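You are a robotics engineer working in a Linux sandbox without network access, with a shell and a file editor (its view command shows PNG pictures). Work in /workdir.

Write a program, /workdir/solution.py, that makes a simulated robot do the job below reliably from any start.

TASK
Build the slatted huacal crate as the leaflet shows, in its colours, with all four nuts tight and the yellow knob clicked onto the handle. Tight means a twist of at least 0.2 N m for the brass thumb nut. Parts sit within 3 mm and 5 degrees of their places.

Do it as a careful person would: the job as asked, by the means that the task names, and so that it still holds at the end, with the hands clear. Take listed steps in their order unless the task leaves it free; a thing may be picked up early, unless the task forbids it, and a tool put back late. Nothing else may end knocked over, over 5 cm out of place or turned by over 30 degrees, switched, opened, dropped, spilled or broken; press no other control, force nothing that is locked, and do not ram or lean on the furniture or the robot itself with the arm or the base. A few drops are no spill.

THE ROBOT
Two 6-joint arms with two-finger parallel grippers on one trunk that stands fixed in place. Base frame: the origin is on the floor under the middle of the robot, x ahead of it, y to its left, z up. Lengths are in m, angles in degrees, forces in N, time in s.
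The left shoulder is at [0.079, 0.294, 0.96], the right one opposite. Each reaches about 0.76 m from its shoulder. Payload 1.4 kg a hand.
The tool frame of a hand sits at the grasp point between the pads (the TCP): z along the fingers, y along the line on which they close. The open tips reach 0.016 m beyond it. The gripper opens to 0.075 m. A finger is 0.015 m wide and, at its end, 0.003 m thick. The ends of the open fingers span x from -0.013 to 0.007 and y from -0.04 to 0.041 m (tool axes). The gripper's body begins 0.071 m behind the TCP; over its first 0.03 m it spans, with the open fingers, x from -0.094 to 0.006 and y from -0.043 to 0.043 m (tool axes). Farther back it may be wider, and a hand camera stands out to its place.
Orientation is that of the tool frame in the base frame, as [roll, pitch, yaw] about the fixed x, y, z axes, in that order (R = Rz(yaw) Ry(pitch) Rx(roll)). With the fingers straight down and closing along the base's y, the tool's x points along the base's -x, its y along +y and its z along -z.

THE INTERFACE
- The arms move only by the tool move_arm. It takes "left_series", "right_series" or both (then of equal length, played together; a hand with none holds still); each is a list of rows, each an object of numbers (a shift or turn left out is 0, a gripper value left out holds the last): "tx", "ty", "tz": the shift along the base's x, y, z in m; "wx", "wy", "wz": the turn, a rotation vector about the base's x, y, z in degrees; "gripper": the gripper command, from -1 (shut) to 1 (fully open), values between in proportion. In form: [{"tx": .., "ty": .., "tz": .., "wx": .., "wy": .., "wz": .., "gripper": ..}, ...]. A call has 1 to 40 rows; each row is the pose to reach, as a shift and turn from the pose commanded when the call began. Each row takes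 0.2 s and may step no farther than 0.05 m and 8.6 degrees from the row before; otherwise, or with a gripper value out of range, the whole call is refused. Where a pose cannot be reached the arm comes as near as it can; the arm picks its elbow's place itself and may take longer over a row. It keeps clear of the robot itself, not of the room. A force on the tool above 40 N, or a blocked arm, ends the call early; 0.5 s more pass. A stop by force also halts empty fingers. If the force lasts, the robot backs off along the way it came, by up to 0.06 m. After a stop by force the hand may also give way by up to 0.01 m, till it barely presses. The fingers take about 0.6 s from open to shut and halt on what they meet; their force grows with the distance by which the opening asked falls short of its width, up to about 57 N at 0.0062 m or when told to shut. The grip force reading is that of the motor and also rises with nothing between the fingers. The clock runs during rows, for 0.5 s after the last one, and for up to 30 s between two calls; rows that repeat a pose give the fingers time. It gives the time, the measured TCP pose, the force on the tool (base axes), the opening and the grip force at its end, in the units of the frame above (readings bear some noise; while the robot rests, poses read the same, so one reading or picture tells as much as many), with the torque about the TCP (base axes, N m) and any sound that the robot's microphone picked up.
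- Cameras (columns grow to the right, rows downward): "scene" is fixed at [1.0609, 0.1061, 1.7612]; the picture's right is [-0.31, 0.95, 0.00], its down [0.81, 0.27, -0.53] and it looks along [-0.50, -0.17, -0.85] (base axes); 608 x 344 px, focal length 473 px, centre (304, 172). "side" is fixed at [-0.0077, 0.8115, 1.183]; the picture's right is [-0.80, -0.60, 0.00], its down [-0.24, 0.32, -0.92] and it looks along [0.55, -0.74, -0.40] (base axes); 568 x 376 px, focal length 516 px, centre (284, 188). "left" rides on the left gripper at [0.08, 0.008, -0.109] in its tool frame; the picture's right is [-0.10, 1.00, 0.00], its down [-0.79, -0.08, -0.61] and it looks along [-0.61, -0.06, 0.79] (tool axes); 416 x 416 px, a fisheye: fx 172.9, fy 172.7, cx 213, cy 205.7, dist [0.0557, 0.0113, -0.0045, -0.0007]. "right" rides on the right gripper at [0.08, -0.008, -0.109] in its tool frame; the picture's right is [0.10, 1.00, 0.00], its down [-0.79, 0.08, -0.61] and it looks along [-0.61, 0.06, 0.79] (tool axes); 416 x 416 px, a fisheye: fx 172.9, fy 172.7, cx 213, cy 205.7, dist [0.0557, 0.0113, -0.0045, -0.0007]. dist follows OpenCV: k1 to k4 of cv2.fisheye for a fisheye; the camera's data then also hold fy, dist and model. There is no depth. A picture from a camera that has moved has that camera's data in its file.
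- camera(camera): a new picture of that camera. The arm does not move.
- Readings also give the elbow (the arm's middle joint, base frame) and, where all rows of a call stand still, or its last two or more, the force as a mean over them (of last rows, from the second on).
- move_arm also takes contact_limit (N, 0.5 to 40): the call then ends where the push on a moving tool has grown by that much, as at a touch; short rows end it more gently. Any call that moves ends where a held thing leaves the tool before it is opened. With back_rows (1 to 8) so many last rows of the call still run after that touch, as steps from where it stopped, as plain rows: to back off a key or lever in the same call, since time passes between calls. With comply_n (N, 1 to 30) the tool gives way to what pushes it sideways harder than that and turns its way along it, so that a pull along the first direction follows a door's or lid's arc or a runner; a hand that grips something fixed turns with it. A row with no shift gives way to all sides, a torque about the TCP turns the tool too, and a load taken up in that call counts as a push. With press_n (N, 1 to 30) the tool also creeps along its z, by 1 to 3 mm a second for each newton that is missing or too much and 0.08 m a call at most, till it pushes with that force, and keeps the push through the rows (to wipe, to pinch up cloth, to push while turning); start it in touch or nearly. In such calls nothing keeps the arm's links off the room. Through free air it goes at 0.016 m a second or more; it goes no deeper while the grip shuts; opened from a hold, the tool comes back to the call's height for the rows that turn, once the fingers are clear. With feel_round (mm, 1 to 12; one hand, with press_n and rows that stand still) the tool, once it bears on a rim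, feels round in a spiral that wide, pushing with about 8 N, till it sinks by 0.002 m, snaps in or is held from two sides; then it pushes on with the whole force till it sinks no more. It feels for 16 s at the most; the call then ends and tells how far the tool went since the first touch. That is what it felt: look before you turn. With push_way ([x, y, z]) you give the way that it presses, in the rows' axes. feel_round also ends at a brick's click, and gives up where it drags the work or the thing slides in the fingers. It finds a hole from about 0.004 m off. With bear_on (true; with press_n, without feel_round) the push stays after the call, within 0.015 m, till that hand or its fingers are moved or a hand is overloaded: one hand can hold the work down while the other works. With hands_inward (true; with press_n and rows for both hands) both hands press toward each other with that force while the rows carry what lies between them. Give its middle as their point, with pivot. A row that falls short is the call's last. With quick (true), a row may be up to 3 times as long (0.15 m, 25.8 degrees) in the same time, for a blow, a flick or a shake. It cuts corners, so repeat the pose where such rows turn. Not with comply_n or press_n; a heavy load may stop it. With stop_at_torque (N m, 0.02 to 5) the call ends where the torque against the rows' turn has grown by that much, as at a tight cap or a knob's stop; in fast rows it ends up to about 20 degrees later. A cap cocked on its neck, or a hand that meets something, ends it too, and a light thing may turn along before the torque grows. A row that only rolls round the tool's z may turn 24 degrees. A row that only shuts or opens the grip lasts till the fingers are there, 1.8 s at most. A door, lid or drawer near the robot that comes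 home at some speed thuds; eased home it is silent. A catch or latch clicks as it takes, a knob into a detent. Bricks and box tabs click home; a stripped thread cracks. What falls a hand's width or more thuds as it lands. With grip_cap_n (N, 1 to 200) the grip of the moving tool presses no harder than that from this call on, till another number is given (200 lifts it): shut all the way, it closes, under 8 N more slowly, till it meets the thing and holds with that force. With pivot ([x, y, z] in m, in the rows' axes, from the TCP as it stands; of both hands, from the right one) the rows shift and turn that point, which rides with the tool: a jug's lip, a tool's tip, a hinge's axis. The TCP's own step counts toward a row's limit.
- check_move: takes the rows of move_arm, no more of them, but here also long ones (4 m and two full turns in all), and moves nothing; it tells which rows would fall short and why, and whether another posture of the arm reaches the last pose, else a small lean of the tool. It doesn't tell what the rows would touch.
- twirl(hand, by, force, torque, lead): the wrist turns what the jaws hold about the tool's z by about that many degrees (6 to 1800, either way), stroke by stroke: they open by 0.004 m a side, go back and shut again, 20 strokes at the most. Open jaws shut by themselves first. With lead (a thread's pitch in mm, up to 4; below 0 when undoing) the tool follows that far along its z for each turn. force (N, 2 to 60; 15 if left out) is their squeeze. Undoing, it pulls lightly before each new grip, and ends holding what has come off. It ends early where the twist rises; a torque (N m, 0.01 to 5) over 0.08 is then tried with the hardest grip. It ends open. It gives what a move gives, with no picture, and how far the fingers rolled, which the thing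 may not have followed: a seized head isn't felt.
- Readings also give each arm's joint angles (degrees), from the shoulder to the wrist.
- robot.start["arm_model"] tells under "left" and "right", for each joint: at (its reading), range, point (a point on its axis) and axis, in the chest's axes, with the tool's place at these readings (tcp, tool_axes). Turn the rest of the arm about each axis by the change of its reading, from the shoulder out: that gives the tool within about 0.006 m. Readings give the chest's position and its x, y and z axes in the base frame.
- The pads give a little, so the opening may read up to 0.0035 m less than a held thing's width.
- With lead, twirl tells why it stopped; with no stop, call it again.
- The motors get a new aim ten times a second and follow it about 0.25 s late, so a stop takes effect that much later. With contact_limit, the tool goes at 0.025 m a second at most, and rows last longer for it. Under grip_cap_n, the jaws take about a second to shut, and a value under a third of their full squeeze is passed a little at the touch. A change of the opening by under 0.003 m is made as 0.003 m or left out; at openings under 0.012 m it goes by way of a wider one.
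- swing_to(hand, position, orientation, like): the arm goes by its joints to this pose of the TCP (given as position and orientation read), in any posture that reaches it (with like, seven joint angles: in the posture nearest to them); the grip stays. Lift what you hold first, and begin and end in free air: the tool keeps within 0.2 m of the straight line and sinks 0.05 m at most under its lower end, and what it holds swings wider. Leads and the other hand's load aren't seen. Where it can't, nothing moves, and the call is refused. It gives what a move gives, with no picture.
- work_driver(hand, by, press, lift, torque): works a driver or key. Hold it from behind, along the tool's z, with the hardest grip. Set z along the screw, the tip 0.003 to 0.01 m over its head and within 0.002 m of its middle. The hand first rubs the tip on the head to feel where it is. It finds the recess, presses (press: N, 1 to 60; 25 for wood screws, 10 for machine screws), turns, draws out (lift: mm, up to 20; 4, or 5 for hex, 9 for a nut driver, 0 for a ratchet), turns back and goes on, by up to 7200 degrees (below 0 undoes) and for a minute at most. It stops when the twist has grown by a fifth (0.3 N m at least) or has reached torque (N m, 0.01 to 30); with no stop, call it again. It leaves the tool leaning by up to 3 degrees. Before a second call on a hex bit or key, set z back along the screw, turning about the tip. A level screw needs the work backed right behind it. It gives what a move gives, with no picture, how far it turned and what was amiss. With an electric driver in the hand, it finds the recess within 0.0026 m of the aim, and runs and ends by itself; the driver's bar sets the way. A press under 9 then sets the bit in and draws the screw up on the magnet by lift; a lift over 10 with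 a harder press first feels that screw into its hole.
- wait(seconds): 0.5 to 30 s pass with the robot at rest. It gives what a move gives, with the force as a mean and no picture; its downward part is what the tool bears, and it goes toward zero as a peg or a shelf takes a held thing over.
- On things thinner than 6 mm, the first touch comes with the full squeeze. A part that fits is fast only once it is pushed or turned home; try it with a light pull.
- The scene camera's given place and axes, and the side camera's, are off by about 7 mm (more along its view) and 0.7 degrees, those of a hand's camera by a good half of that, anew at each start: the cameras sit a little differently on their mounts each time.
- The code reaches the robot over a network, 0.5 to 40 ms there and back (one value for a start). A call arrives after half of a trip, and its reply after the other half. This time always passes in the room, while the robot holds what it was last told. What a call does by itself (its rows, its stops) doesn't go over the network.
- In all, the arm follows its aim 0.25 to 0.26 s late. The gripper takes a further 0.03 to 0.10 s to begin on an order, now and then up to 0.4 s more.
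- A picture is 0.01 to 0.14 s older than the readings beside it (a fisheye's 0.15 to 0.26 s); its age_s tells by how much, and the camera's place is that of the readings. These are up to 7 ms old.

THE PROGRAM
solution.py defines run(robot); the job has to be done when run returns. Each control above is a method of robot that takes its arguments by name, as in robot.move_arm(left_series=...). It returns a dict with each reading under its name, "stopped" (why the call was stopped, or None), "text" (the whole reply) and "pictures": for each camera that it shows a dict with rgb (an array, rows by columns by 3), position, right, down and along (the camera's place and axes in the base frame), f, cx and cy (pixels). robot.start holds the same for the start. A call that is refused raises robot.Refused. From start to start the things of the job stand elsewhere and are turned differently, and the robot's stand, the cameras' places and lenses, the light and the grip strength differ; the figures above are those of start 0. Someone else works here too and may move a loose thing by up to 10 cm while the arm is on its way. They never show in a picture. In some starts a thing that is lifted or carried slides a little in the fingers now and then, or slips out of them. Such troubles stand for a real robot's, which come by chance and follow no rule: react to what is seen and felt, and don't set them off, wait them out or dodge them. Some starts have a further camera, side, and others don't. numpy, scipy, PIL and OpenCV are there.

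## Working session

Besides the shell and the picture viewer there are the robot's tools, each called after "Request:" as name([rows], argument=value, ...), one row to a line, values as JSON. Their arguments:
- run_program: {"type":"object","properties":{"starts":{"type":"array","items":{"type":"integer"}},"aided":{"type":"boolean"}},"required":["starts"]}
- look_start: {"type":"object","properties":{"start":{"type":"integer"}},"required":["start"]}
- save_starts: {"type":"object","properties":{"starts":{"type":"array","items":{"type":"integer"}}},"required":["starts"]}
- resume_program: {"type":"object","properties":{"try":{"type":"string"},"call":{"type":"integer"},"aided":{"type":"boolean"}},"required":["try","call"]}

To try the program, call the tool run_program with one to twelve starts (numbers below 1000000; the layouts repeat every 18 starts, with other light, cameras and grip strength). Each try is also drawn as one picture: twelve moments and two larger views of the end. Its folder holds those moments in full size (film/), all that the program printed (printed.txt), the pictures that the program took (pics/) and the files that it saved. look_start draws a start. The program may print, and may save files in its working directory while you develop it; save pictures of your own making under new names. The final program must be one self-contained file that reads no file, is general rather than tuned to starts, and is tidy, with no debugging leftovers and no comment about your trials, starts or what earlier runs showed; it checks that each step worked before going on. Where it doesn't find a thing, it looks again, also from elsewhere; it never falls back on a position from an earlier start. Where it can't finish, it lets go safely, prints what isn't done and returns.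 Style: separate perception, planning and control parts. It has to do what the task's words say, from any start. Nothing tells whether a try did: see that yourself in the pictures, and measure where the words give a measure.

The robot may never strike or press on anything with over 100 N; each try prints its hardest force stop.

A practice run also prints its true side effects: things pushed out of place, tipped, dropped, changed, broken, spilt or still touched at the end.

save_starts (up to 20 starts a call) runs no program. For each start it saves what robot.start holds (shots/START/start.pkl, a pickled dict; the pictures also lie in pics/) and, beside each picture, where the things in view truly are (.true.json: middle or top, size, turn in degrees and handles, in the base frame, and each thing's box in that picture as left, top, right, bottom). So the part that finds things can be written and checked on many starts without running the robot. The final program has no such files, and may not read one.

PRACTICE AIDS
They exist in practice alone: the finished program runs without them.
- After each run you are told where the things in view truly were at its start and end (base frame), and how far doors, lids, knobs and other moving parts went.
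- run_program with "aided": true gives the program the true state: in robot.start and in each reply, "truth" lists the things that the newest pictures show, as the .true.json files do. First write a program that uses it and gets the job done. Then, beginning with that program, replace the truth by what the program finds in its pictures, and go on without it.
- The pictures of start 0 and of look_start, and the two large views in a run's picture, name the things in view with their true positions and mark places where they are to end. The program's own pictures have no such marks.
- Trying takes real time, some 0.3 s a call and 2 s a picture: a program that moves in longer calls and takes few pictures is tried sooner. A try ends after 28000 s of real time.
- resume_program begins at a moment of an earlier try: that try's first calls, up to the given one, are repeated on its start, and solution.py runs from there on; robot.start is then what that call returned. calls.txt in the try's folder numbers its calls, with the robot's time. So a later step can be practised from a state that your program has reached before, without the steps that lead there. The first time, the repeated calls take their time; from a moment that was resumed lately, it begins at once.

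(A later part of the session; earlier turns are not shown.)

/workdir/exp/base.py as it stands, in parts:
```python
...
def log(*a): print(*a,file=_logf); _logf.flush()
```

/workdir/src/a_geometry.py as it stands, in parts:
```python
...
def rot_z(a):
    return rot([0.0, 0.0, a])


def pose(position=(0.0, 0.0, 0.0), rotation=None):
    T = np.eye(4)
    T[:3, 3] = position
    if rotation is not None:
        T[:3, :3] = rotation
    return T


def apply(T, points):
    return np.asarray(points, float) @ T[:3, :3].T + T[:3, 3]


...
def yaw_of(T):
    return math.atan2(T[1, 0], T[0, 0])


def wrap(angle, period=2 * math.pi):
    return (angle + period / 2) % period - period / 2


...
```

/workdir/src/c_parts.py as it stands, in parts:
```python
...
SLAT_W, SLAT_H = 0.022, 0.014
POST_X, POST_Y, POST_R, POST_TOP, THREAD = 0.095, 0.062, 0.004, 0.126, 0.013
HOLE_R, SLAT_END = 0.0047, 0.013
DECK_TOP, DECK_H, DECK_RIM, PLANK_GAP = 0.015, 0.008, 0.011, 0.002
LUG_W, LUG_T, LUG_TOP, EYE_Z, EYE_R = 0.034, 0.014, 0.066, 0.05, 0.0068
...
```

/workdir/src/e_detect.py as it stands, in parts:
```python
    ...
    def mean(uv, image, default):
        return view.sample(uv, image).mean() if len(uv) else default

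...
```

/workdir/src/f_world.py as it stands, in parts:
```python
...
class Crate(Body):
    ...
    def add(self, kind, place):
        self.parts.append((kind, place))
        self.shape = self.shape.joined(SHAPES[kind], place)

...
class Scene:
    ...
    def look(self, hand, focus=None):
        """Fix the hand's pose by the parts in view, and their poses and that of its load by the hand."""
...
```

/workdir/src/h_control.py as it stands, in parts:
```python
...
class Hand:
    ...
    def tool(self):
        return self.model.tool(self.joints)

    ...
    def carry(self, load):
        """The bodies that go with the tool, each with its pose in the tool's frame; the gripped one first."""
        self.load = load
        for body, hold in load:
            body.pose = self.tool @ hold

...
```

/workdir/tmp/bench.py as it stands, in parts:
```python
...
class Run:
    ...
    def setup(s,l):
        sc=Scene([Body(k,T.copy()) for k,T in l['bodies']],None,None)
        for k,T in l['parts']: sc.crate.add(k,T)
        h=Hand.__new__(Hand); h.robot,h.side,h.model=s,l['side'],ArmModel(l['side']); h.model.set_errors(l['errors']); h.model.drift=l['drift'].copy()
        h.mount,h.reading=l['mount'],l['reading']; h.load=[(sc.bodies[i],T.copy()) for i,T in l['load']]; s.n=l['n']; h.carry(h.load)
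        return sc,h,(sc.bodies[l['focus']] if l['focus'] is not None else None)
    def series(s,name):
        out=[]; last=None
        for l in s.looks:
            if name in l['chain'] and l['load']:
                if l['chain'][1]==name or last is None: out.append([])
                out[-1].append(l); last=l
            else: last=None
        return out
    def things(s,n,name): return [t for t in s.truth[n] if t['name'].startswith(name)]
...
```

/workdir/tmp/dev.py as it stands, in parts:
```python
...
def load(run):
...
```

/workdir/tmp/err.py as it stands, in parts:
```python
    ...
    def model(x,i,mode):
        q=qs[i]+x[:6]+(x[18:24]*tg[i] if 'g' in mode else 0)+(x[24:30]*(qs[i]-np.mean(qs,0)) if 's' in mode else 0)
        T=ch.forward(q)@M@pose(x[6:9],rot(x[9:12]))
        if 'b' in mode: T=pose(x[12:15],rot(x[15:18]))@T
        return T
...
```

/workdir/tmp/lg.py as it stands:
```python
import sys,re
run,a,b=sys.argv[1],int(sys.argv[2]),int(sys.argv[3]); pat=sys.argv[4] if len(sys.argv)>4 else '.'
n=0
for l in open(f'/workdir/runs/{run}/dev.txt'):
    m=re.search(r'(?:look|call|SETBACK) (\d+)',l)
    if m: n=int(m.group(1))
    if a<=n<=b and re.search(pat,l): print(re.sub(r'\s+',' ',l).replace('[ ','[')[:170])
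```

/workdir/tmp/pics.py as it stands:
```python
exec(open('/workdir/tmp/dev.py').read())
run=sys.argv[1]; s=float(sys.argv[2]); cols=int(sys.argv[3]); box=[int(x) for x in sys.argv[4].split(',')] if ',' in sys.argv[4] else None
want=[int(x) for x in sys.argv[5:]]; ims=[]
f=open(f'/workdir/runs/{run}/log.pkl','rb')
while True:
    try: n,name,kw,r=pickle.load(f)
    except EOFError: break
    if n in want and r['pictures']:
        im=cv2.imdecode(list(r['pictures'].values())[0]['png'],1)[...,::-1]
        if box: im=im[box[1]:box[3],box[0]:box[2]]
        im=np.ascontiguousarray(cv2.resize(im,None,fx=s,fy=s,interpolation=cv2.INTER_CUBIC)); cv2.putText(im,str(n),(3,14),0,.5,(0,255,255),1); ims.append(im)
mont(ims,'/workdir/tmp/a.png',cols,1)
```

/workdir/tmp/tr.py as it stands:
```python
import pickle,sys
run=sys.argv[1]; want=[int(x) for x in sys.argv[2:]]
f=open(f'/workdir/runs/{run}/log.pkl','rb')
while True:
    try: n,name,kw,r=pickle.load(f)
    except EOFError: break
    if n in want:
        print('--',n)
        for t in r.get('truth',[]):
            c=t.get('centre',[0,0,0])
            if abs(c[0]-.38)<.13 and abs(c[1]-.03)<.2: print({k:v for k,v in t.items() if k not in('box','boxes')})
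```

```bash
cd /workdir; cat > tmp/b2.py <<'E'
exec(open('/workdir/tmp/bench.py').read())
find_=find
def find(view,kinds,*a): return []
def err(R,n,sc,body):
    fl=R.things(n,'huacal'); held=[t for t in R.things(n,body.kind) if t['foot_top_z'][0]>.835]
    held=sorted(held,key=lambda t:-t['foot_top_z'][0])[:1]
    if not fl or not held: return None
    c=apply(body.pose,(0,0,(LUG_TOP if body.kind=='blue' else SLAT_H)/2))-apply(sc.crate.pose,(0,0,.0635))
    t=np.array(held[0]['centre'])-fl[0]['centre']
    return (c-t)@body.pose[:3,:3]*1e3
def evaluate(R,ser,setting):
    sc,h,focus=R.setup(ser[0]); out=[]
    for l in ser[:12]:
        h.reading=l['reading']; R.n=l['n']; h.carry(h.load); setting(sc,h); e=err(R,l['n'],sc,h.load[0][0])
        if e is not None and abs(e[2])<8: out.append(e)
    return np.array(out[1:] or out or [[np.nan]*3])
_fit=fit
def mk(anchor,sig,shift=.002):
    def f(sc,h):
        global fit
        def fit(view,bodies,camera_doubt=(0,0),*a,**k): return _fit(view,bodies,(shift,sig) if camera_doubt[0] else camera_doubt,*a,**k)
        if anchor:
            p=h.tool[:3,3]; h.model.drift=np.eye(4); h.model.drift=pose(p-h.tool[:3,3]); h.carry(h.load)
        sc.look(h,sc.crate)
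    return f
if __name__=='__main__':
    S=[mk(0,.007),mk(1,.007),mk(1,.003),mk(1,.014)]
    for st in map(int,sys.argv[1:]):
        R=Run(f'023_start{st}'); seen=set()
        for ser in R.series('thread'):
            key=len(ser[0]['parts'])
            if key in seen: continue
            seen.add(key)
            res=[evaluate(R,ser,s) for s in S]
            print(st,ser[0]['side'][0],ser[0]['bodies'][ser[0]['load'][0][0]][0][:3],ser[0]['n'],len(ser),' | '.join('%4.1f %4.1f %4.1f'%tuple(r[-3:].mean(0)) for r in res),flush=True)
E
(python tmp/b2.py 2 3 5 17 16 > tmp/o1.txt &  python tmp/b2.py 7 10 12 13 > tmp/o2.txt; wait); cat tmp/o1.txt tmp/o2.txt | python -c "
import sys,numpy as np
L=[l for l in sys.stdin]; A=np.array([[float(x) for x in l.replace('|',' ').split()[5:]] for l in L]); 
for k in ('sho','red','whi','gre','blu'):
    m=np.array([k in l for l in L]); print(k,m.sum(),'mean',np.nanmean(A[m],0).round(1),'\n    rms',np.sqrt(np.nanmean(A[m]**2,0)).round(1))
for l,a in zip(L,A):
    if np.nanmax(np.abs(a[[0,1,3,4]]))>1.7: print(l,end='')
"
```

```text
sho 50 mean [-0.2 -0.1 -0.8 -0.2 -0.  -0.8 -0.3 -0.  -1.  -0.2 -0.1 -0.8] 
    rms [1.4 0.7 1.  1.4 0.7 1.1 1.5 0.7 1.2 1.4 0.7 1. ]
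red 18 mean [ 0.1  0.2 -1.4 -0.   0.3 -1.6 -0.3  0.4 -1.6  0.1  0.2 -1.6] 
    rms [1.1 0.5 1.6 1.  0.5 1.7 1.  0.6 1.7 1.1 0.5 1.7]
whi 18 mean [-0.2 -0.6 -1.1 -0.1 -0.2 -1.4 -0.  -0.1 -1.6 -0.1 -0.4 -1.2] 
    rms [1.3 1.6 1.4 1.1 0.7 1.6 1.1 0.5 1.7 1.1 1.2 1.4]
gre 14 mean [-0.9 -0.2 -1.7 -0.9 -0.1 -1.7 -0.9 -0.1 -1.7 -0.9 -0.2 -1.7] 
    rms [2.9 1.1 1.8 2.9 0.9 1.8 2.9 0.8 1.7 2.7 1.1 1.8]
blu 14 mean [-0.8  0.3 -1.3 -0.8  0.2 -1.3 -0.8  0.2 -1.4 -0.9  0.3 -1.3] 
    rms [1.6 1.1 1.5 1.6 1.  1.5 1.6 0.9 1.5 1.7 1.1 1.5]
2 r sho 384 3 -1.8 -0.7 -1.1 | -1.8 -0.7 -1.3 | -1.7 -0.7 -1.3 | -1.7 -0.7 -1.2
2 l whi 509 27 -2.6 -3.8 -0.2 | -1.4 -1.7 -1.2 | -0.9 -0.9 -1.3 | -1.6 -2.8 -0.7
2 r sho 675 3  3.7  0.9 -2.0 |  3.7  0.9 -2.0 |  3.8  0.9 -2.0 |  3.6  0.9 -2.0
2 l gre 704 3 -1.3 -2.1 -2.4 | -1.5 -1.5 -2.3 | -1.7 -0.9 -2.3 | -1.4 -2.1 -2.3
2 r blu 765 20 -2.0  0.8 -3.4 | -2.1  0.6 -3.4 | -2.1  0.4 -3.4 | -2.1  0.8 -3.4
3 r blu 895 10 -0.5  3.7 -1.9 | -0.6  3.3 -1.6 | -0.8  2.8 -1.4 | -0.5  3.6 -1.8
5 l red 240 3 -1.9  0.2 -2.9 | -1.7  0.2 -3.1 | -1.4  0.2 -3.3 | -1.8  0.2 -3.0
5 r sho 461 4 -0.4 -1.8 -1.5 | -0.5 -1.8 -1.5 | -0.7 -1.7 -1.5 | -0.3 -1.8 -1.5
5 l gre 522 3 -10.0 -0.3 -2.8 | -10.0 -0.3 -2.8 | -10.2 -0.3 -2.6 | -9.5 -0.3 -2.8
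17 r sho 217 3 -1.8  0.2 -0.8 | -2.1  0.3 -0.9 | -2.4  0.5 -1.2 | -1.8  0.2 -0.9
17 r sho 358 5 -1.7 -1.0 -0.9 | -2.1 -0.4 -1.1 | -2.2  0.2 -1.4 | -1.9 -0.6 -1.0
17 l whi 464 27 -2.9 -3.7 -0.5 | -2.2 -1.1 -1.5 | -2.1 -0.2 -1.7 | -2.5 -2.6 -0.9
16 l whi 458 30 -1.8 -3.0  0.5 | -1.1 -1.1 -0.6 | -1.0 -0.4 -0.9 | -1.4 -2.1 -0.1
7 l red 273 4  2.2  0.1 -2.1 |  2.1  0.3 -2.0 |  2.0  0.6 -1.8 |  2.1  0.1 -2.2
7 r sho 499 4 -2.0 -1.6 -1.9 | -2.0 -1.6 -2.0 | -1.9 -1.5 -2.1 | -2.0 -1.6 -1.9
7 r blu 814 4 -2.2  0.3 -1.5 | -2.2  0.0 -1.4 | -2.1 -0.5 -1.2 | -2.1  0.3 -1.5
10 r sho 151 9  2.2  0.1 -1.2 |  2.4  0.1 -1.3 |  2.3  0.2 -1.2 |  2.3  0.1 -1.3
10 r sho 197 6  2.4  0.8 -1.1 |  2.5  0.8 -1.2 |  2.7  0.7 -1.5 |  2.4  0.8 -1.1
10 r sho 299 3  2.3 -0.3 -0.0 |  2.3 -0.3 -0.1 |  2.3 -0.3 -0.2 |  2.2 -0.3 -0.0
10 l whi 357 3 -1.8 -0.7 -0.8 | -1.6 -0.8 -0.9 | -1.3 -1.0 -1.0 | -1.7 -0.6 -0.9
10 l gre 477 3 -2.6 -2.2 -1.4 | -2.6 -1.9 -1.6 | -2.6 -1.6 -2.0 | -2.6 -2.3 -1.4
10 r blu 544 22 -2.9  0.7 -0.4 | -2.9  0.6 -0.4 | -2.8  0.4 -0.4 | -3.0  0.7 -0.4
12 r sho 220 5 -2.3  0.7 -0.8 | -1.9  0.7 -0.9 | -1.5  0.6 -1.0 | -2.1  0.7 -0.8
12 l red 299 9  1.9  0.7 -0.6 |  1.7  0.9 -1.2 | -0.4  1.4 -0.8 |  2.0  0.7 -0.9
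12 l whi 432 4  1.6 -0.8 -2.7 |  1.8 -0.5 -3.0 |  1.8 -0.1 -3.3 |  1.7 -0.8 -2.9
12 r sho 467 3 -2.1  0.3  0.0 | -2.2  0.3 -0.2 | -2.2  0.3 -0.5 | -2.2  0.3 -0.1
12 r blu 769 5 -2.3 -0.2 -1.2 | -2.2 -0.3 -1.3 | -2.0 -0.5 -1.3 | -2.3 -0.2 -1.2
13 r sho 181 3 -2.2 -0.6 -0.9 | -2.2 -0.6 -1.0 | -2.2 -0.5 -1.1 | -2.1 -0.6 -0.9
13 r sho 332 4 -3.3  0.3 -0.2 | -3.1  0.4 -0.5 | -3.3  0.4 -1.1 | -3.0  0.4 -0.3
13 r blu 553 13 -2.7  0.1 -0.8 | -2.9  0.2 -1.0 | -2.7  0.3 -1.3 | -3.2  0.1 -0.8
```

```bash
cd /workdir; python tmp/tr.py 023_start2 1302 1301 1300| head -20; python tmp/lg.py 023_start5 505 545; python tmp/lg.py 023_start2 660 690 'thread|look|over|down|load|pick'
```

```text
-- 1300
{'name': 'huacal floor', 'centre': [0.366, 0.018, 0.803], 'size': [0.212, 0.146, 0.127], 'yaw': -89.0, 'tilt': 0, 'foot_top_z': [0.74, 0.867]}
{'name': 'short slat', 'centre': [0.369, -0.076, 0.763], 'size': [0.15, 0.022, 0.014], 'yaw': -179.0, 'tilt': 0, 'foot_top_z': [0.756, 0.77]}
{'name': 'short slat', 'centre': [0.364, 0.114, 0.791], 'size': [0.15, 0.022, 0.014], 'yaw': 1.0, 'tilt': 0, 'foot_top_z': [0.784, 0.798]}
{'name': 'red slat', 'centre': [0.429, 0.019, 0.777], 'size': [0.216, 0.022, 0.014], 'yaw': -89.0, 'tilt': 0, 'foot_top_z': [0.77, 0.784]}
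{'name': 'red slat', 'centre': [0.305, 0.016, 0.777], 'size': [0.216, 0.022, 0.014], 'yaw': 91.0, 'tilt': 0, 'foot_top_z': [0.77, 0.784]}
{'name': 'short slat', 'centre': [0.364, 0.114, 0.763], 'size': [0.15, 0.022, 0.014], 'yaw': -179.0, 'tilt': 0, 'foot_top_z': [0.756, 0.77]}
{'name': 'short slat', 'centre': [0.367, -0.076, 0.791], 'size': [0.15, 0.022, 0.014], 'yaw': -179.0, 'tilt': 0, 'foot_top_z': [0.784, 0.798]}
{'name': 'white slat', 'centre': [0.304, 0.016, 0.805], 'size': [0.216, 0.022, 0.014], 'yaw': -89.0, 'tilt': 0, 'foot_top_z': [0.798, 0.812]}
{'name': 'white slat', 'centre': [0.429, 0.019, 0.805], 'size': [0.216, 0.022, 0.014], 'yaw': -89.0, 'tilt': 0, 'foot_top_z': [0.798, 0.812]}
{'name': 'short slat', 'centre': [0.368, -0.076, 0.819], 'size': [0.15, 0.022, 0.014], 'yaw': -179.0, 'tilt': 0, 'foot_top_z': [0.812, 0.826]}
{'name': 'short slat', 'centre': [0.364, 0.114, 0.819], 'size': [0.15, 0.022, 0.014], 'yaw': -179.0, 'tilt': 0, 'foot_top_z': [0.812, 0.826]}
{'name': 'green slat', 'centre': [0.428, 0.019, 0.833], 'size': [0.216, 0.022, 0.014], 'yaw': -89.0, 'tilt': 0, 'foot_top_z': [0.826, 0.84]}
{'name': 'green slat', 'centre': [0.304, 0.017, 0.833], 'size': [0.216, 0.022, 0.014], 'yaw': 91.0, 'tilt': 0, 'foot_top_z': [0.826, 0.84]}
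{'name': 'blue handle end', 'centre': [0.367, -0.076, 0.873], 'size': [0.15, 0.022, 0.066], 'yaw': -179.0, 'tilt': 0, 'foot_top_z': [0.84, 0.906]}
{'name': 'blue handle end', 'centre': [0.363, 0.113, 0.873], 'size': [0.15, 0.022, 0.066], 'yaw': 1.0, 'tilt': 0, 'foot_top_z': [0.84, 0.906]}
-- 1301
{'name': 'huacal floor', 'centre': [0.366, 0.018, 0.803], 'size': [0.212, 0.146, 0.127], 'yaw': -89.0, 'tilt': 0, 'foot_top_z': [0.74, 0.867]}
{'name': 'short slat', 'centre': [0.369, -0.076, 0.763], 'size': [0.15, 0.022, 0.014], 'yaw': -179.0, 'tilt': 0, 'foot_top_z': [0.756, 0.77]}
{'name': 'short slat', 'centre': [0.364, 0.114, 0.791], 'size': [0.15, 0.022, 0.014], 'yaw': 1.0, 'tilt': 0, 'foot_top_z': [0.784, 0.798]}
 look 505 [-0.7 -0.9 -0.5] 0.23 *flo416/746 
== step 17 call 505 cpu 35 t 742.6 
pick left green [0.494 0.447 0.74 ] grasp 0.005 18.0 True t 661.3 
 look 509 [1.2 0.7 0.3] 0.38 flo7/11 *gre125/136 nut6/14 
 look 512 [0.2 -0.3 0.5] 0.06 flo0/0 *gre131/136 
 at [-0.6 0.4 1. ] 
 width 0.0211 0.022 
thread left green [0. 0.062 0.085] t 760.3 
 look 522 [0.3 -1.6 2.1] 0.09 *flo208/452 
 load 56/69 56/69 [-0.1 -0. 0.1] [-0. -0. 0.3] 
 over [-7.1 -0.5 21.6 -6.9 -9.4 18.8] 
 look 525 [0.1 -0.2 0.3] 0.09 *flo190/546 
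 load 53/68 53/68 [0. 0. 0.2] [-0. -0. -0.1] 
 over [-1.2 -1.8 4.4 -1.2 -1.3 4.3] 
 refound floor [0.3665 0.0513 0.74 ] [array([0.3679, 0.0335, 0.74 ])] 
 look 528 [-0.1 -0.1 -0. ] 0.21 *flo317/576 
 load 52/68 52/68 [0. -0.1 0.1] [-0. -0. 0.1] 
SETBACK 528 the floor part is not where it was 
== step 18 call 529 cpu 36 t 774.3 
thread left green [0. -0.062 0.085] t 774.3 
 look 531 [-0.1 0.9 -0.2] 0.24 *flo295/505 
 load 55/67 55/67 [0. 0.1 0.1] [0. 0. -0.1] 
 over [-2.8 0.5 20.9 -2.8 0.2 21.3] 
 look 534 [0.2 -0. -0.1] 0.15 *flo300/554 
 load 61/68 61/68 [0. -0.1 0.1] [0. -0. 0.] 
 over [1.5 -1.9 2.7 1.5 -2.6 2. ] 
 look 537 [-0.1 -0.1 0. ] 0.19 *flo298/543 
 load 55/67 55/67 [0. 0. 0.1] [-0. 0. -0.] 
 over [-0.1 0.7 -0.3 -0.1 1.1 -0.6] 
 look 539 [-0. 0.1 -0. ] 0.13 *flo299/546 
 load 54/66 54/66 [-0. -0.1 0.1] [-0. 0. 0.] 
 over [-0.4 -0.2 1.2 -0.4 0.2 1.2] 
 down 0.0 [-9.6 -8.3] [-0. 0. 1.] 
 down 4.0 [-10.7 -9.4] [0. -0. 0.] 
 led 0.0 [-0.6 0.8 1.2 -0.6 -0.5 2.8] 
 look 662 [0.1 -0.5 0.1] 0.22 *sho85/94 
thread right short [-0.095 0. 0.071] t 974.4 
 look 675 [0.4 -1.8 0.5] 0.21 *flo473/845 nut6/15 
 load 16/21 16/21 [1.6 0.1 0.1] [0. -0. -0.] 
 over [5.9 1.1 17.6 5.9 0.4 18.4] 
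 look 678 [0.4 1.1 -0. ] 0.28 *flo468/864 
 load 16/21 16/21 [0.3 0.1 0.1] [-0. -0. 0.] 
 over [-1.2 -0.9 4.9 -1.2 -0.7 4.3] 
 look 680 [0.2 0.1 -0. ] 0.03 *flo469/864 
 load 17/21 17/21 [0.1 -0. -0. ] [0. 0. -0.] 
 over [-0.1 -0.4 1.6 -0.1 -0.2 1.3] 
 down 0.0 [-9.9 -10.8] [0. -1. 0.] 
 down 4.0 [-11.3 -12.1] [0. -0. 1.] 
 look 687 [0.3 -0.2 0. ] 0.12 *flo508/891 
pick left green [0.402 0.301 0.74 ] grasp 0.005 18.0 True t 910.8 
 look 690 [0.5 0.9 -0.5] 0.23 flo173/312 *gre133/136 
```

```bash
cd /workdir; cp -r src src_023; sed -i 's/POST_X, POST_Y, POST_R, POST_TOP, THREAD = 0.095, 0.062, 0.004, 0.126, 0.013/POST_X, POST_Y, POST_R, POST_TOP, THREAD = 0.095, 0.062, 0.004, 0.127, 0.013/; s/DECK_TOP, DECK_H, DECK_RIM, PLANK_GAP = 0.015/DECK_TOP, DECK_H, DECK_RIM, PLANK_GAP = 0.016/' src/c_parts.py
sed -i "s/for k,T in l\['parts'\]: sc.crate.add(k,T)/for k,T in l['parts']: sc.crate.add(k,shifted(T,(DECK_TOP-.015)*UP*s.run.startswith('023')))/" tmp/bench.py
sed -i 's/    return (c-t)@body.pose\[:3,:3\]\*1e3/    return (c-t)@body.pose[:3,:3]*1e3*(np.array([1,1,1]) if hand_.hold[0,0]<0 else np.array([-1,-1,1]))/; s/    sc,h,focus=R.setup(ser\[0\]); out=\[\]/    global hand_\n    sc,h,focus=R.setup(ser[0]); out=[]; hand_=h/; s/S=\[mk(0,.007),mk(1,.007),mk(1,.003),mk(1,.014)\]/S=eval(os.environ["S"])/' tmp/b2.py
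cat > tmp/b2.sh <<'E'
(python tmp/b2.py 2 3 5 17 16 > tmp/o1.txt &  python tmp/b2.py 7 10 12 13 > tmp/o2.txt; wait); cat tmp/o1.txt tmp/o2.txt | grep -v 'gre 522' | python -c "
import sys,numpy as np
L=[l for l in sys.stdin]; A=np.array([[float(x) for x in l.replace('|',' ').split()[5:]] for l in L]); 
for k in ('sho','red','whi','gre','blu'):
    m=np.array([k in l for l in L]); print(k,m.sum(),'mean',np.nanmean(A[m],0).round(1),'\n        rms',np.sqrt(np.nanmean(A[m]**2,0)).round(1))
for l,a in zip(L,A):
    if np.nanmax(np.abs(a[[0,1]]))>${1:-2}: print(l,end='')
"
E
time S="[mk(1,.003),mk(1,.002),mk(1,.003,.001)]" bash tmp/b2.sh
```

```text
sho 50 mean [ 0.3  0.2 -0.2  0.3  0.2 -0.2  0.3  0.2 -0.2] 
        rms [1.5 0.7 0.7 1.5 0.7 0.7 1.5 0.7 0.7]
red 18 mean [ 0.1  0.4 -0.6 -0.   0.4 -0.6  0.1  0.4 -0.6] 
        rms [1.  0.6 0.9 1.1 0.7 0.9 1.  0.6 1. ]
whi 18 mean [ 0.1 -0.1 -0.6  0.  -0.  -0.7  0.1 -0.1 -0.6] 
        rms [1.1 0.5 0.9 1.1 0.5 0.9 1.1 0.5 0.9]
gre 13 mean [ 0.3  0.6 -0.6  0.3  0.6 -0.6  0.3  0.6 -0.6] 
        rms [1.1 0.8 0.8 1.1 0.8 0.7 1.1 0.8 0.7]
blu 14 mean [ 0.4 -0.  -0.4  0.4 -0.  -0.4  0.4 -0.  -0.4] 
        rms [1.6 0.9 0.8 1.6 0.9 0.8 1.6 0.9 0.8]
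2 r sho 675 3  4.0  0.9 -1.2 |  4.0  0.9 -1.2 |  4.0  0.9 -1.3
2 r blu 765 20  2.1 -0.4 -2.4 |  2.1 -0.3 -2.4 |  2.1 -0.4 -2.4
3 r blu 895 10 -0.8  2.8 -0.4 | -0.8  2.7 -0.3 | -0.8  2.8 -0.4
17 r sho 217 3  2.4 -0.5 -0.4 |  2.5 -0.7 -0.6 |  2.4 -0.5 -0.4
17 r sho 358 5  2.2 -0.2 -0.6 |  2.3 -0.3 -0.8 |  2.2 -0.2 -0.6
17 l whi 464 27 -2.1 -0.2 -0.7 | -2.1 -0.1 -0.7 | -2.1 -0.2 -0.7
7 r blu 814 4  2.1  0.4 -0.1 |  2.1  0.7 -0.1 |  2.1  0.4 -0.2
10 r sho 151 9  2.4  0.1 -0.5 |  2.3  0.2 -0.4 |  2.4  0.1 -0.5
10 r sho 197 6 -2.5 -0.6 -0.8 | -2.5 -0.5 -0.9 | -2.5 -0.6 -0.8
10 r sho 299 3  2.3 -0.4  0.6 |  2.3 -0.4  0.6 |  2.3 -0.4  0.5
10 l gre 477 3  2.6  1.6 -1.0 |  2.5  1.5 -1.1 |  2.6  1.6 -1.0
10 r blu 544 22  2.8 -0.4  0.6 |  2.8 -0.2  0.5 |  2.8 -0.4  0.5
12 r sho 467 3  2.2 -0.3  0.4 |  2.2 -0.4  0.2 |  2.3 -0.3  0.3
13 r sho 181 3  2.3  0.5 -0.3 |  2.3  0.5 -0.3 |  2.4  0.5 -0.4
13 r sho 332 4 -3.2  0.7 -0.3 | -3.2  0.6 -0.6 | -3.1  0.5 -0.4
13 r blu 553 13  2.7 -0.4 -0.4 |  2.6 -0.4 -0.6 |  2.7 -0.3 -0.5
real	2m18.850s
user	4m27.719s
sys	0m3.236s
```

```bash
cd /workdir; python - <<'E'
s=open('tmp/b2.py').read()
s=s.replace("    t=np.array(held[0]['centre'])-fl[0]['centre']\n","""    t=np.array(held[0]['centre'])-fl[0]['centre']
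    f0=np.array(fl[0]['centre']); ys=[(wrap(np.radians(fl[0]['yaw'])-yaw_of(sc.crate.pose),math.pi),1/.3**2)]
    for o in R.truth[n]:
        d=np.array(o['centre'])-f0
        if o is not held[0] and ('slat' in o['name'] or 'blue' in o['name']) and .05<norm(d[:2])<.1 and o['foot_top_z'][0]>.75:
            ys+=[(wrap(math.atan2(d[1],d[0])-yaw_of(sc.crate.pose),math.pi/2),1/(.04/norm(d[:2]))**2),(wrap(np.radians(o['yaw'])-yaw_of(sc.crate.pose),math.pi/2),1/.45**2)]
    ys=np.array(ys); t=rot_z(-(ys[:,0]@ys[:,1])/ys[:,1].sum())@t
""")
open('tmp/b2.py','w').write(s)
E
time S="[mk(1,.003)]" bash tmp/b2.sh 1.3
```

```text
sho 50 mean [ 0.2  0.2 -0.2] 
        rms [0.9 0.7 0.7]
red 18 mean [ 0.   0.4 -0.6] 
        rms [0.8 0.6 0.9]
whi 18 mean [-0.  -0.1 -0.6] 
        rms [0.9 0.5 0.9]
gre 13 mean [ 0.1  0.6 -0.6] 
        rms [0.7 0.8 0.8]
blu 14 mean [ 0.4 -0.  -0.4] 
        rms [0.8 0.9 0.8]
2 r sho 413 16  1.7  0.9 -1.0
2 r sho 643 3  1.8  0.6 -0.8
2 r sho 675 3  2.8  1.0 -1.2
2 l gre 704 3  1.5  0.9 -1.3
3 l whi 408 5  1.5 -0.5 -0.7
3 r sho 485 3 -0.3  1.4 -0.3
3 r blu 895 10  0.2  2.8 -0.4
5 l red 240 3  1.4 -0.1 -2.3
5 r sho 461 4 -0.3  1.6 -0.7
17 r sho 358 5  1.5 -0.2 -0.6
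17 l whi 464 27 -1.5 -0.2 -0.7
16 l red 322 4 -1.4 -0.6 -0.8
16 l whi 458 30 -1.9 -0.4  0.1
7 l red 273 4  1.4  0.6 -0.8
7 r sho 499 4  0.7  1.5 -1.1
7 l gre 592 24 -1.4  0.4 -0.8
10 r sho 447 3  1.4 -0.5 -0.2
10 l gre 477 3  1.0  1.6 -1.0
12 l red 299 9 -1.6  1.4  0.2
12 r blu 631 26  1.4 -0.7 -0.0
13 r sho 332 4 -1.8  0.6 -0.3
real	0m54.741s
user	1m42.708s
sys	0m1.562s
```

```bash
cd /workdir; python tmp/lg.py 023_start12 630 712 'thread|down|load|SETB|over' | head -40; python tmp/pics.py 023_start12 2.2 2 x 700 703
```

```text
 load 64/85 64/85 [-1.2 0.2 0.1] [-0. 0. 0.1] 
 over [-2.3 2.3 19.4 -2.3 2.7 19.1] 
 load 59/84 59/84 [-0. 0. 0.] [-0. 0. -0.] 
 over [-0.5 1.6 5.9 -0.5 1.5 6. ] 
 load 63/84 63/84 [0. 0. 0.] [0. -0. -0.1] 
 over [-0.7 -1. 1.3 -0.7 -1.1 2.2] 
 load 65/85 65/85 [0.1 0.1 0. ] [0. 0. -0.1] 
 over [-0.3 0.6 1. -0.3 0.6 1. ] 
 down 0.0 [-0.8 -0.3] [-0. 0. 9.] 
 load 63/85 63/85 [0.2 -0. 0.1] [-0. 0. 0.1] 
 over [4.5 2.1 -0.4 4.5 1.7 -1.7] 
 load 61/84 61/84 [-0. 0.1 0. ] [0. 0. -0.1] 
 over [-1. -0.8 -0.2 -1. -0.2 0.1] 
 load 65/84 65/84 [0. -0.1 0.1] [0. -0. -0.] 
 over [1. 0.4 0.3 1. 0.3 -0.2] 
 load 63/84 63/84 [0. -0. 0.1] [-0. -0. 0.] 
 over [-0.3 0.4 0.3 -0.3 0.1 0.2] 
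 down 0.0 [-0.7 0.1] [-1. 0. 8.] 
 load 62/84 62/84 [-0. 0. 0.] [0. -0. 0.1] 
 over [-0.8 -1.1 1.2 -0.8 -1.8 1.7] 
 load 64/84 64/84 [0. -0. 0.] [-0. -0. -0.] 
 over [-0.2 0.1 -0.6 -0.2 0.3 -0.4] 
 down 5.0 [-0.8 0.8] [0. 0. 8.] 
 load 60/83 60/83 [0.1 -0.1 0.1] [-0. 0. 0.1] 
 over [0.2 -3.4 0.1 0.2 -4. 1.1] 
 load 63/83 63/83 [0.1 0. 0.1] [-0. -0. -0.] 
 over [-0.2 0.9 0.4 -0.2 1.2 0.6] 
 load 64/84 64/84 [0. 0. 0.1] [-0. 0. -0.] 
 over [0.2 -0.3 1.4 0.2 -0.8 1.4] 
 down 0.0 [-0.3 1.2] [1. 0. 8.] 
 load 63/84 63/84 [-0. 0. 0.1] [-0. 0. -0.] 
 over [0.7 -0.9 -0.5 0.7 -1.4 -0.1] 
 load 64/83 64/83 [-0. -0. 0.1] [0. -0. 0.] 
 over [-1. -0.8 1. -1. -0.9 1.8] 
 load 67/84 67/84 [0.1 0. 0.1] [0. -0. -0.1] 
 over [0.8 1. -0.2 0.8 1.5 -0.6] 
 load 63/83 63/83 [-0.1 0.1 0.1] [0. -0. -0.] 
 over [-0.3 0. -0.9 -0.3 -0.3 -0.8] 
 down 5.0 [-1.1 1.1] [-1. -1. 5.] 
 load 65/82 65/82 [0.1 -0.1 0.1] [-0. 0. 0.2] Traceback (most recent call last):
  File "/workdir/tmp/pics.py", line 12, in <module>
    mont(ims,'/workdir/tmp/a.png',cols,1)
    ~~~~^^^^^^^^^^^^^^^^^^^^^^^^^^^^^^^^^
  File "/workdir/tmp/mont.py", line 10, in mont
    h=max(i.shape[0] for i in ims); w=max(i.shape[1] for i in ims)
ValueError: max() iterable argument is empty
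```

```bash
cd /workdir; python tmp/lg.py 023_start3 590 676 'thread|down|SETB|over|look' | tail -48; python tmp/tr.py 023_start3 672 673 | grep -E 'green|floor|--'
```

```text
 over [-0. 1.3 -3.2 -0. -1.3 -2.2] 
 look 610 [0. 0. -0.] 0.18 *flo302/610 
 over [-0.5 1.3 2.2 -0.5 0.3 2.1] 
 look 613 [0. -0.1 0.1] 0.14 *flo295/603 
 over [-0.1 1.4 0.3 -0.1 0.7 -0.2] 
 look 616 [-0. 0.2 -0.1] 0.16 *flo297/595 
 over [0.1 1.4 -1. 0.1 0.5 -1. ] 
 look 619 [0. -0.1 0.1] 0.04 *flo295/598 
 over [0.1 1.1 -0.8 0.1 0.6 -0.9] 
 look 621 [0. 0.1 -0.2] 0.09 *flo303/608 
 down 5.0 [0.4 -1.1] [-0. 1. 4.] 
 look 625 [0.1 -0.1 0. ] 0.09 *flo306/605 
 over [-0.2 1.2 1.8 -0.2 0.4 1. ] 
 look 628 [0.1 -0. 0. ] 0.09 *flo297/600 
 over [-0.3 1.2 2.5 -0.3 0.7 2.2] 
 look 631 [0.1 -0. 0. ] 0.25 *flo293/593 
 over [-0. 1.5 0.8 -0. 1.4 1. ] 
 look 634 [-0. -0. 0.] 0.16 *flo301/598 
 over [-0.1 1.2 -2.5 -0.1 0.9 -2.7] 
 look 636 [0. -0.1 0. ] 0.12 *flo300/604 
 over [-0.5 0.9 -0.9 -0.5 0.4 -0.8] 
 look 638 [0. 0.2 -0.1] 0.1 *flo305/608 
 down 4.0 [-0.4 -0.9] [2. 1. 5.] 
 look 642 [0.2 -0.4 0. ] 0.12 *flo308/610 
 over [-1.1 1.1 1.1 -1. -1.7 1. ] 
 look 645 [-0. 0.1 -0.1] 0.13 *flo319/605 
 over [-0.5 0.9 1.7 -0.5 0.5 1.5] 
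 look 648 [0. 0.3 -0.2] 0.11 *flo319/599 
 over [-0.3 0.6 0.9 -0.3 0.4 1.1] 
 down 5.0 [-0.3 -1.2] [0. 2. 6.] 
 look 652 [0.4 -0.3 -0.1] 0.06 *flo297/609 
 over [-0.2 0.1 -0.3 -0.2 -1.6 -0.8] 
 look 654 [0. 0.4 -0.3] 0.07 *flo305/592 
 over [-0.1 -0.3 -0. -0.1 0.5 0.4] 
 down 6.0 [-0.4 -0.4] [2. -1. 7.] 
 look 658 [0.2 -0.4 0. ] 0.14 *flo306/599 
 over [-0.2 -0.8 -3.5 -0.2 -1.3 -3.5] 
 look 661 [-0. 0.3 -0.2] 0.09 *flo314/598 
 over [-0.2 -1.1 3.7 -0.2 -0.6 3.5] 
 look 664 [0.1 0.1 -0.1] 0.09 *flo309/608 
 over [-0.2 -0.9 1.9 -0.2 -0.6 1. ] 
 look 667 [-0.1 0. 0. ] 0.07 *flo320/603 
 over [-0.2 -1. -1.5 -0.2 -1.1 -1.6] 
 look 670 [0. -0.1 0.1] 0.06 *flo308/598 
 over [-0.2 -1. -1.9 -0.2 -0.5 -1.5] 
 look 673 [-0. -0.2 0.1] 0.11 *flo310/598 
SETBACK 673 a slat would not go on the posts 
 look 676 [0.3 0.1 0.1] 0.43 flo308/748 
-- 672
{'name': 'huacal floor', 'centre': [0.363, 0.022, 0.803], 'size': [0.212, 0.146, 0.127], 'yaw': -98.0, 'tilt': 0, 'foot_top_z': [0.74, 0.867]}
{'name': 'green slat', 'centre': [0.424, 0.012, 0.861], 'size': [0.216, 0.022, 0.014], 'yaw': -99.0, 'tilt': 0, 'foot_top_z': [0.854, 0.869]}
{'name': 'green slat', 'centre': [0.302, 0.03, 0.833], 'size': [0.216, 0.022, 0.014], 'yaw': -98.0, 'tilt': 0, 'foot_top_z': [0.826, 0.84]}
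-- 673
{'name': 'huacal floor', 'centre': [0.363, 0.022, 0.803], 'size': [0.212, 0.146, 0.127], 'yaw': -98.0, 'tilt': 0, 'foot_top_z': [0.74, 0.867]}
{'name': 'green slat', 'centre': [0.424, 0.012, 0.861], 'size': [0.216, 0.022, 0.014], 'yaw': -99.0, 'tilt': 0, 'foot_top_z': [0.854, 0.869]}
{'name': 'green slat', 'centre': [0.302, 0.03, 0.833], 'size': [0.216, 0.022, 0.014], 'yaw': -98.0, 'tilt': 0, 'foot_top_z': [0.826, 0.84]}
```

```bash
cd /workdir; for s in 2 3 5 7 12; do grep -n -E "^(rod|knob|pick .* rod|SETBACK|PROBE|  PROBE)" runs/023_start$s/dev.txt | tail -n 14 | cut -c1-400 | sed "s/^/$s: /" | grep -v -E "SETBACK [0-9]{3} "| head -7; done
```

```text
2: 901:rod right t 2470.8
2: 925:SETBACK 1651 the right arm was stopped: stopped in row 7 (right hand): the arm was blocked; the commanded pose is now the measured one
2: 927:rod right t 2523.0
2: 928:SETBACK 1656 there is no free way
2: 930:rod right t 2533.1
2: 933:SETBACK 1661 the floor part is not where it was
2: 935:rod right t 2544.2
3: 932:pick right rod [ 0.4   -0.421  0.74 ] grasp -0.11 32.0 True t 2359.8
3: 937:rod right t 2384.2
3: 980:SETBACK 1578 the rod sticks in the eyes
3: 982:rod right t 2450.0
3: 988:SETBACK 1599 the floor part is not where it was
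3: 990:rod right t 2477.7
3: 1115:SETBACK 1761 the rod would not go in
5: 794:knob left t 2314.2
5: 798:SETBACK 1549 the rod's head is not where it should be
5: 810:knob left t 2368.1
5: 814:SETBACK 1586 the rod's head is not where it should be
5: 816:knob left t 2387.0
5: 820:SETBACK 1600 the rod's head is not where it should be
5: 822:knob left t 2405.6
7: 855:rod right t 2327.9
7: 980:SETBACK 1670 the rod would not go in
7: 982:rod right t 2573.1
7: 985:SETBACK 1688 the left arm was stopped: stopped in row 2 (left hand): the force on the tool passed its limit at 40 N (the readings are from after the stop); the commanded pose is now the measured one
7: 987:rod right t 2601.6
7: 1016:SETBACK 1727 the floor part is not where it was
7: 1018:rod right t 2659.6
12: 784:pick right rod [ 0.623 -0.221  0.74 ] grasp -0.11 32.0 True t 2161.2
12: 789:rod right t 2180.8
12: 840:SETBACK 1500 the right arm was stopped: stopped in row 17 (right hand): the held thing left the tool; the commanded pose is now the measured one
12: 853:pick right rod [ 0.437 -0.161  0.74 ] grasp -0.11 32.0 True t 2295.7
12: 858:rod right t 2312.1
12: 978:SETBACK 1683 the rod would not go in
12: 980:rod right t 2518.2
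```

```bash
cd /workdir; for s in 2 3 5 7 12; do echo "== $s"; awk '/^hold/{p=1} /pick .* rod/{if(p)exit} p&&/tighten|stroke|^hold|PROBE/' runs/023_start$s/dev.txt | sed 's/  */ /g' | cut -c1-170; done
```

```text
== 2
hold right 0.033
tighten left [0.095 0.062 0.113]
 stroke 12 w 0.0248 [0. 0.4 0. ] [-0.03 0.01 0.07] stopped in row 12 (left hand): the torque grew by the amount [361.5 17.9 92.2] 2298.4 
 PROBE -1 0.0:0.04 -0.3:0.17 -1.5:0.30 -3.1:0.32 -4.9:0.33 -6.6:0.37 -8.9:0.39 -11.1:0.34
 PROBE 1 -0.0:-0.04 0.3:-0.17 1.3:-0.28 3.7:-0.25 5.6:-0.23 7.7:-0.21 10.4:-0.15 12.1:-0.14 14.3:-0.10 16.7:-0.09 18.9:-0.08 20.8:-0.10 23.0:-0.05 24.8:-0.05
tighten left [0.095 0.062 0.113]
 stroke 19 w 0.0254 [ 0.8 -0.2 0.1] [ 0.09 -0.1 -0.01] stopped in row 18 (left hand): the torque grew by the amount [362.4 19.1 92.5] 2360.7 
tighten left [ 0.095 -0.062 0.113]
 stroke 17 w 0.0248 [-0.5 0. 0.6] [ 0.05 -0.05 0.09] stopped in row 16 (left hand): the torque grew by the amount [362.6 18.5 92.3] 2378.5 
hold left 0.0331
tighten right [-0.095 0.062 0.113]
 stroke 13 w 0.0259 [ 0.4 -0.5 1.3] [ 0.04 -0.03 -0.03] stopped in row 12 (right hand): the torque grew by the amoun [360.4 17.9 92. ] 2425.9 
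tighten right [-0.095 -0.062 0.113]
 stroke 13 w 0.0259 [ 1.1 0.7 -0.1] [ 0.08 0.14 -0.06] stopped in row 13 (right hand): the torque grew by the amoun [360.1 19.2 92.1] 2445.9 
== 3
hold right 0.0331
tighten left [0.095 0.062 0.113]
 stroke 14 w 0.0239 [-0.4 0.1 0.1] [ 0.11 -0.14 0.03] stopped in row 13 (left hand): the torque grew by the amount [364.4 24.3 81.8] 2273.2 
tighten left [ 0.095 -0.062 0.113]
 stroke 44 w 0.0239 [ 0.2 -1.1 1.4] [0.05 0.1 0.47] [365.5 25. 81.8] 2299.8 
hold left 0.0331
tighten right [-0.095 0.062 0.113]
 stroke 17 w 0.0251 [ 0. -0.6 -1. ] [-0.08 -0.03 0.07] stopped in row 16 (right hand): the torque grew by the amoun [363.2 24.1 81.8] 2339.1 
tighten right [-0.095 -0.062 0.113]
 stroke 16 w 0.0239 [ 0.8 0.2 -0.7] [ 0.13 -0.02 -0.04] stopped in row 15 (right hand): the torque grew by the amoun [363.3 24.4 81.9] 2357.7 
== 5
hold right 0.0331
tighten left [0.095 0.062 0.113]
 stroke 42 w 0.024 [-0.6 0.3 0.7] [ 0.04 -0.04 0. ] stopped in row 14 (left hand): the torque grew by the amount [364.7 34. 92.8] 1999.7 
 PROBE -1 0.0:-0.02 -1.0:0.07 -3.0:0.07 -5.4:-0.05 -7.5:0.01 -10.0:-0.09 -12.4:-0.08 -13.9:-0.04
 PROBE 1 -0.1:-0.06 0.5:-0.15 2.1:-0.23 3.8:-0.17 6.1:-0.21 8.2:-0.13 10.5:-0.08 12.7:-0.08 14.7:-0.10 16.9:-0.12 18.9:-0.05 21.3:-0.04 23.2:-0.03 25.6:-0.05
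tighten left [0.095 0.062 0.113]
 stroke 45 w 0.024 [-0.2 0.4 0.2] [ 0.02 -0.13 0.02] stopped in row 16 (left hand): the torque grew by the amount [364.9 35.1 92.7] 2061.4 
tighten left [ 0.095 -0.062 0.113]
 stroke 14 w 0.0245 [-0.9 0.6 -0.5] [ 0.15 -0.16 0.16] stopped in row 14 (left hand): the torque grew by the amount [365. 36. 92.5] 2079.9 
hold left 0.0331
tighten right [-0.095 0.062 0.113]
 stroke 19 w 0.0254 [ 0.4 -0.6 -1.3] [0.1 0.1 0.06] stopped in row 17 (right hand): the torque grew by the amoun [364.4 34.1 92.4] 2127.0 
tighten right [-0.095 -0.062 0.113]
 stroke 17 w 0.0242 [ 0.8 -0.2 -0.5] [ 0.06 0.03 -0.02] stopped in row 16 (right hand): the torque grew by the amoun [365.2 33.6 92.3] 2144.7 
== 7
hold right 0.033
tighten left [0.095 0.062 0.113]
 stroke 40 w 0.024 [-0.8 0.4 0.3] [ 0.1 -0.11 -0.01] stopped in row 13 (left hand): the torque grew by the amount [362.1 24.5 88.4] 2209.6 
tighten left [ 0.095 -0.062 0.113]
 stroke 11 w 0.0243 [0.9 0.4 0.1] [-0.13 0.09 0.02] stopped in row 11 (left hand): the torque grew by the amount [361.9 25.7 88.4] 2230.5 
hold left 0.033
tighten right [-0.095 0.062 0.113]
 stroke 18 w 0.0249 [ 0.7 -0.8 0.3] [-0.11 -0.03 0.08] stopped in row 17 (right hand): the torque grew by the amoun [360.7 24.4 88.6] 2276.0 
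tighten right [-0.095 -0.062 0.113]
 stroke 38 w 0.024 [ 0.6 -0.4 -0.1] [ 0.01 0.02 -0.01] stopped in row 12 (right hand): the torque grew by the amoun [361.1 23.7 88.6] 2301.1 
== 12
hold right 0.033
tighten left [0.095 0.062 0.113]
 stroke 42 w 0.0238 [-0.3 -0.1 -1. ] [ 0.13 -0.27 0.05] stopped in row 15 (left hand): the torque grew by the amount [367. 22.7 91.7] 2069.0 
tighten left [ 0.095 -0.062 0.113]
 stroke 21 w 0.0257 [ 0.3 -0.1 0.5] [ 0.04 -0.01 -0.01] stopped in row 18 (left hand): the torque grew by the amount [366.8 23.1 91.6] 2090.2 
hold left 0.033
tighten right [-0.095 0.062 0.113]
 stroke 41 w 0.0241 [ 0.1 -1.3 1.5] [ 0.14 0.04 -0.02] stopped in row 15 (right hand): the torque grew by the amoun [366. 21.2 91.7] 2141.4 
tighten right [-0.095 -0.062 0.113]
 stroke 17 w 0.0241 [ 0.2 -0.4 -1.2] [ 0.08 0. -0.01] stopped in row 16 (right hand): the torque grew by the amoun [365.2 20.8 91.1] 2159.2 
```

```bash
cd /workdir; cat > tmp/heard.py <<'E'
import pickle,sys
for run in sys.argv[1:]:
    f=open(f'/workdir/runs/{run}/log.pkl','rb'); out=[]
    while True:
        try: n,name,kw,r=pickle.load(f)
        except EOFError: break
        if r.get('heard'): out.append('%d:%s'%(n,str(r['heard'])[:40]))
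    print(run,out)
E
python tmp/heard.py 023_start{2,3,5,7,10,12,13,16,17}; grep -n -B3 "PROBE -1" runs/023_start5/dev.txt | cut -c1-100; grep -B6 "PROBE -1" runs/023_start2/dev.txt | cut -c1-100
```

```text
023_start2 []
023_start3 []
023_start5 []
023_start7 []
023_start10 []
023_start12 ['1500:thud', '1853:thud']
023_start13 []
023_start16 []
023_start17 []
688-    stroke 42 w 0.024 [-0.6  0.3  0.7] [ 0.04 -0.04  0.  ] stopped in row 14 (left hand): the to
689-    look 1301 [ 0.1 -0.2  0.1] 0.03  *flo510/1042
690-    look 1304 [ 0.1  0.2 -0.1] 0.11  *flo452/1012
691:  PROBE -1 0.0:-0.02 -1.0:0.07 -3.0:0.07 -5.4:-0.05 -7.5:0.01 -10.0:-0.09 -12.4:-0.08 -13.9:-0.0
    look 1475 [ 0.3 -0.3 -0.3] 0.46  *flo363/1057
    look 1477 [-0.2 -0.3  0.1] 0.07  *flo317/999
    look 1482 [ 0.2 -0.7  0.7] 0.06  *flo318/951
    stroke 12 w 0.0248 [0.  0.4 0. ] [-0.03  0.01  0.07] stopped in row 12 (left hand): the torque g
    look 1491 [-0.1  0.1 -0.2] 0.18  *flo337/1043
    look 1494 [-0.   0.8 -0.5] 0.19  *flo321/1016
  PROBE -1 0.0:0.04 -0.3:0.17 -1.5:0.30 -3.1:0.32 -4.9:0.33 -6.6:0.37 -8.9:0.39 -11.1:0.34
```

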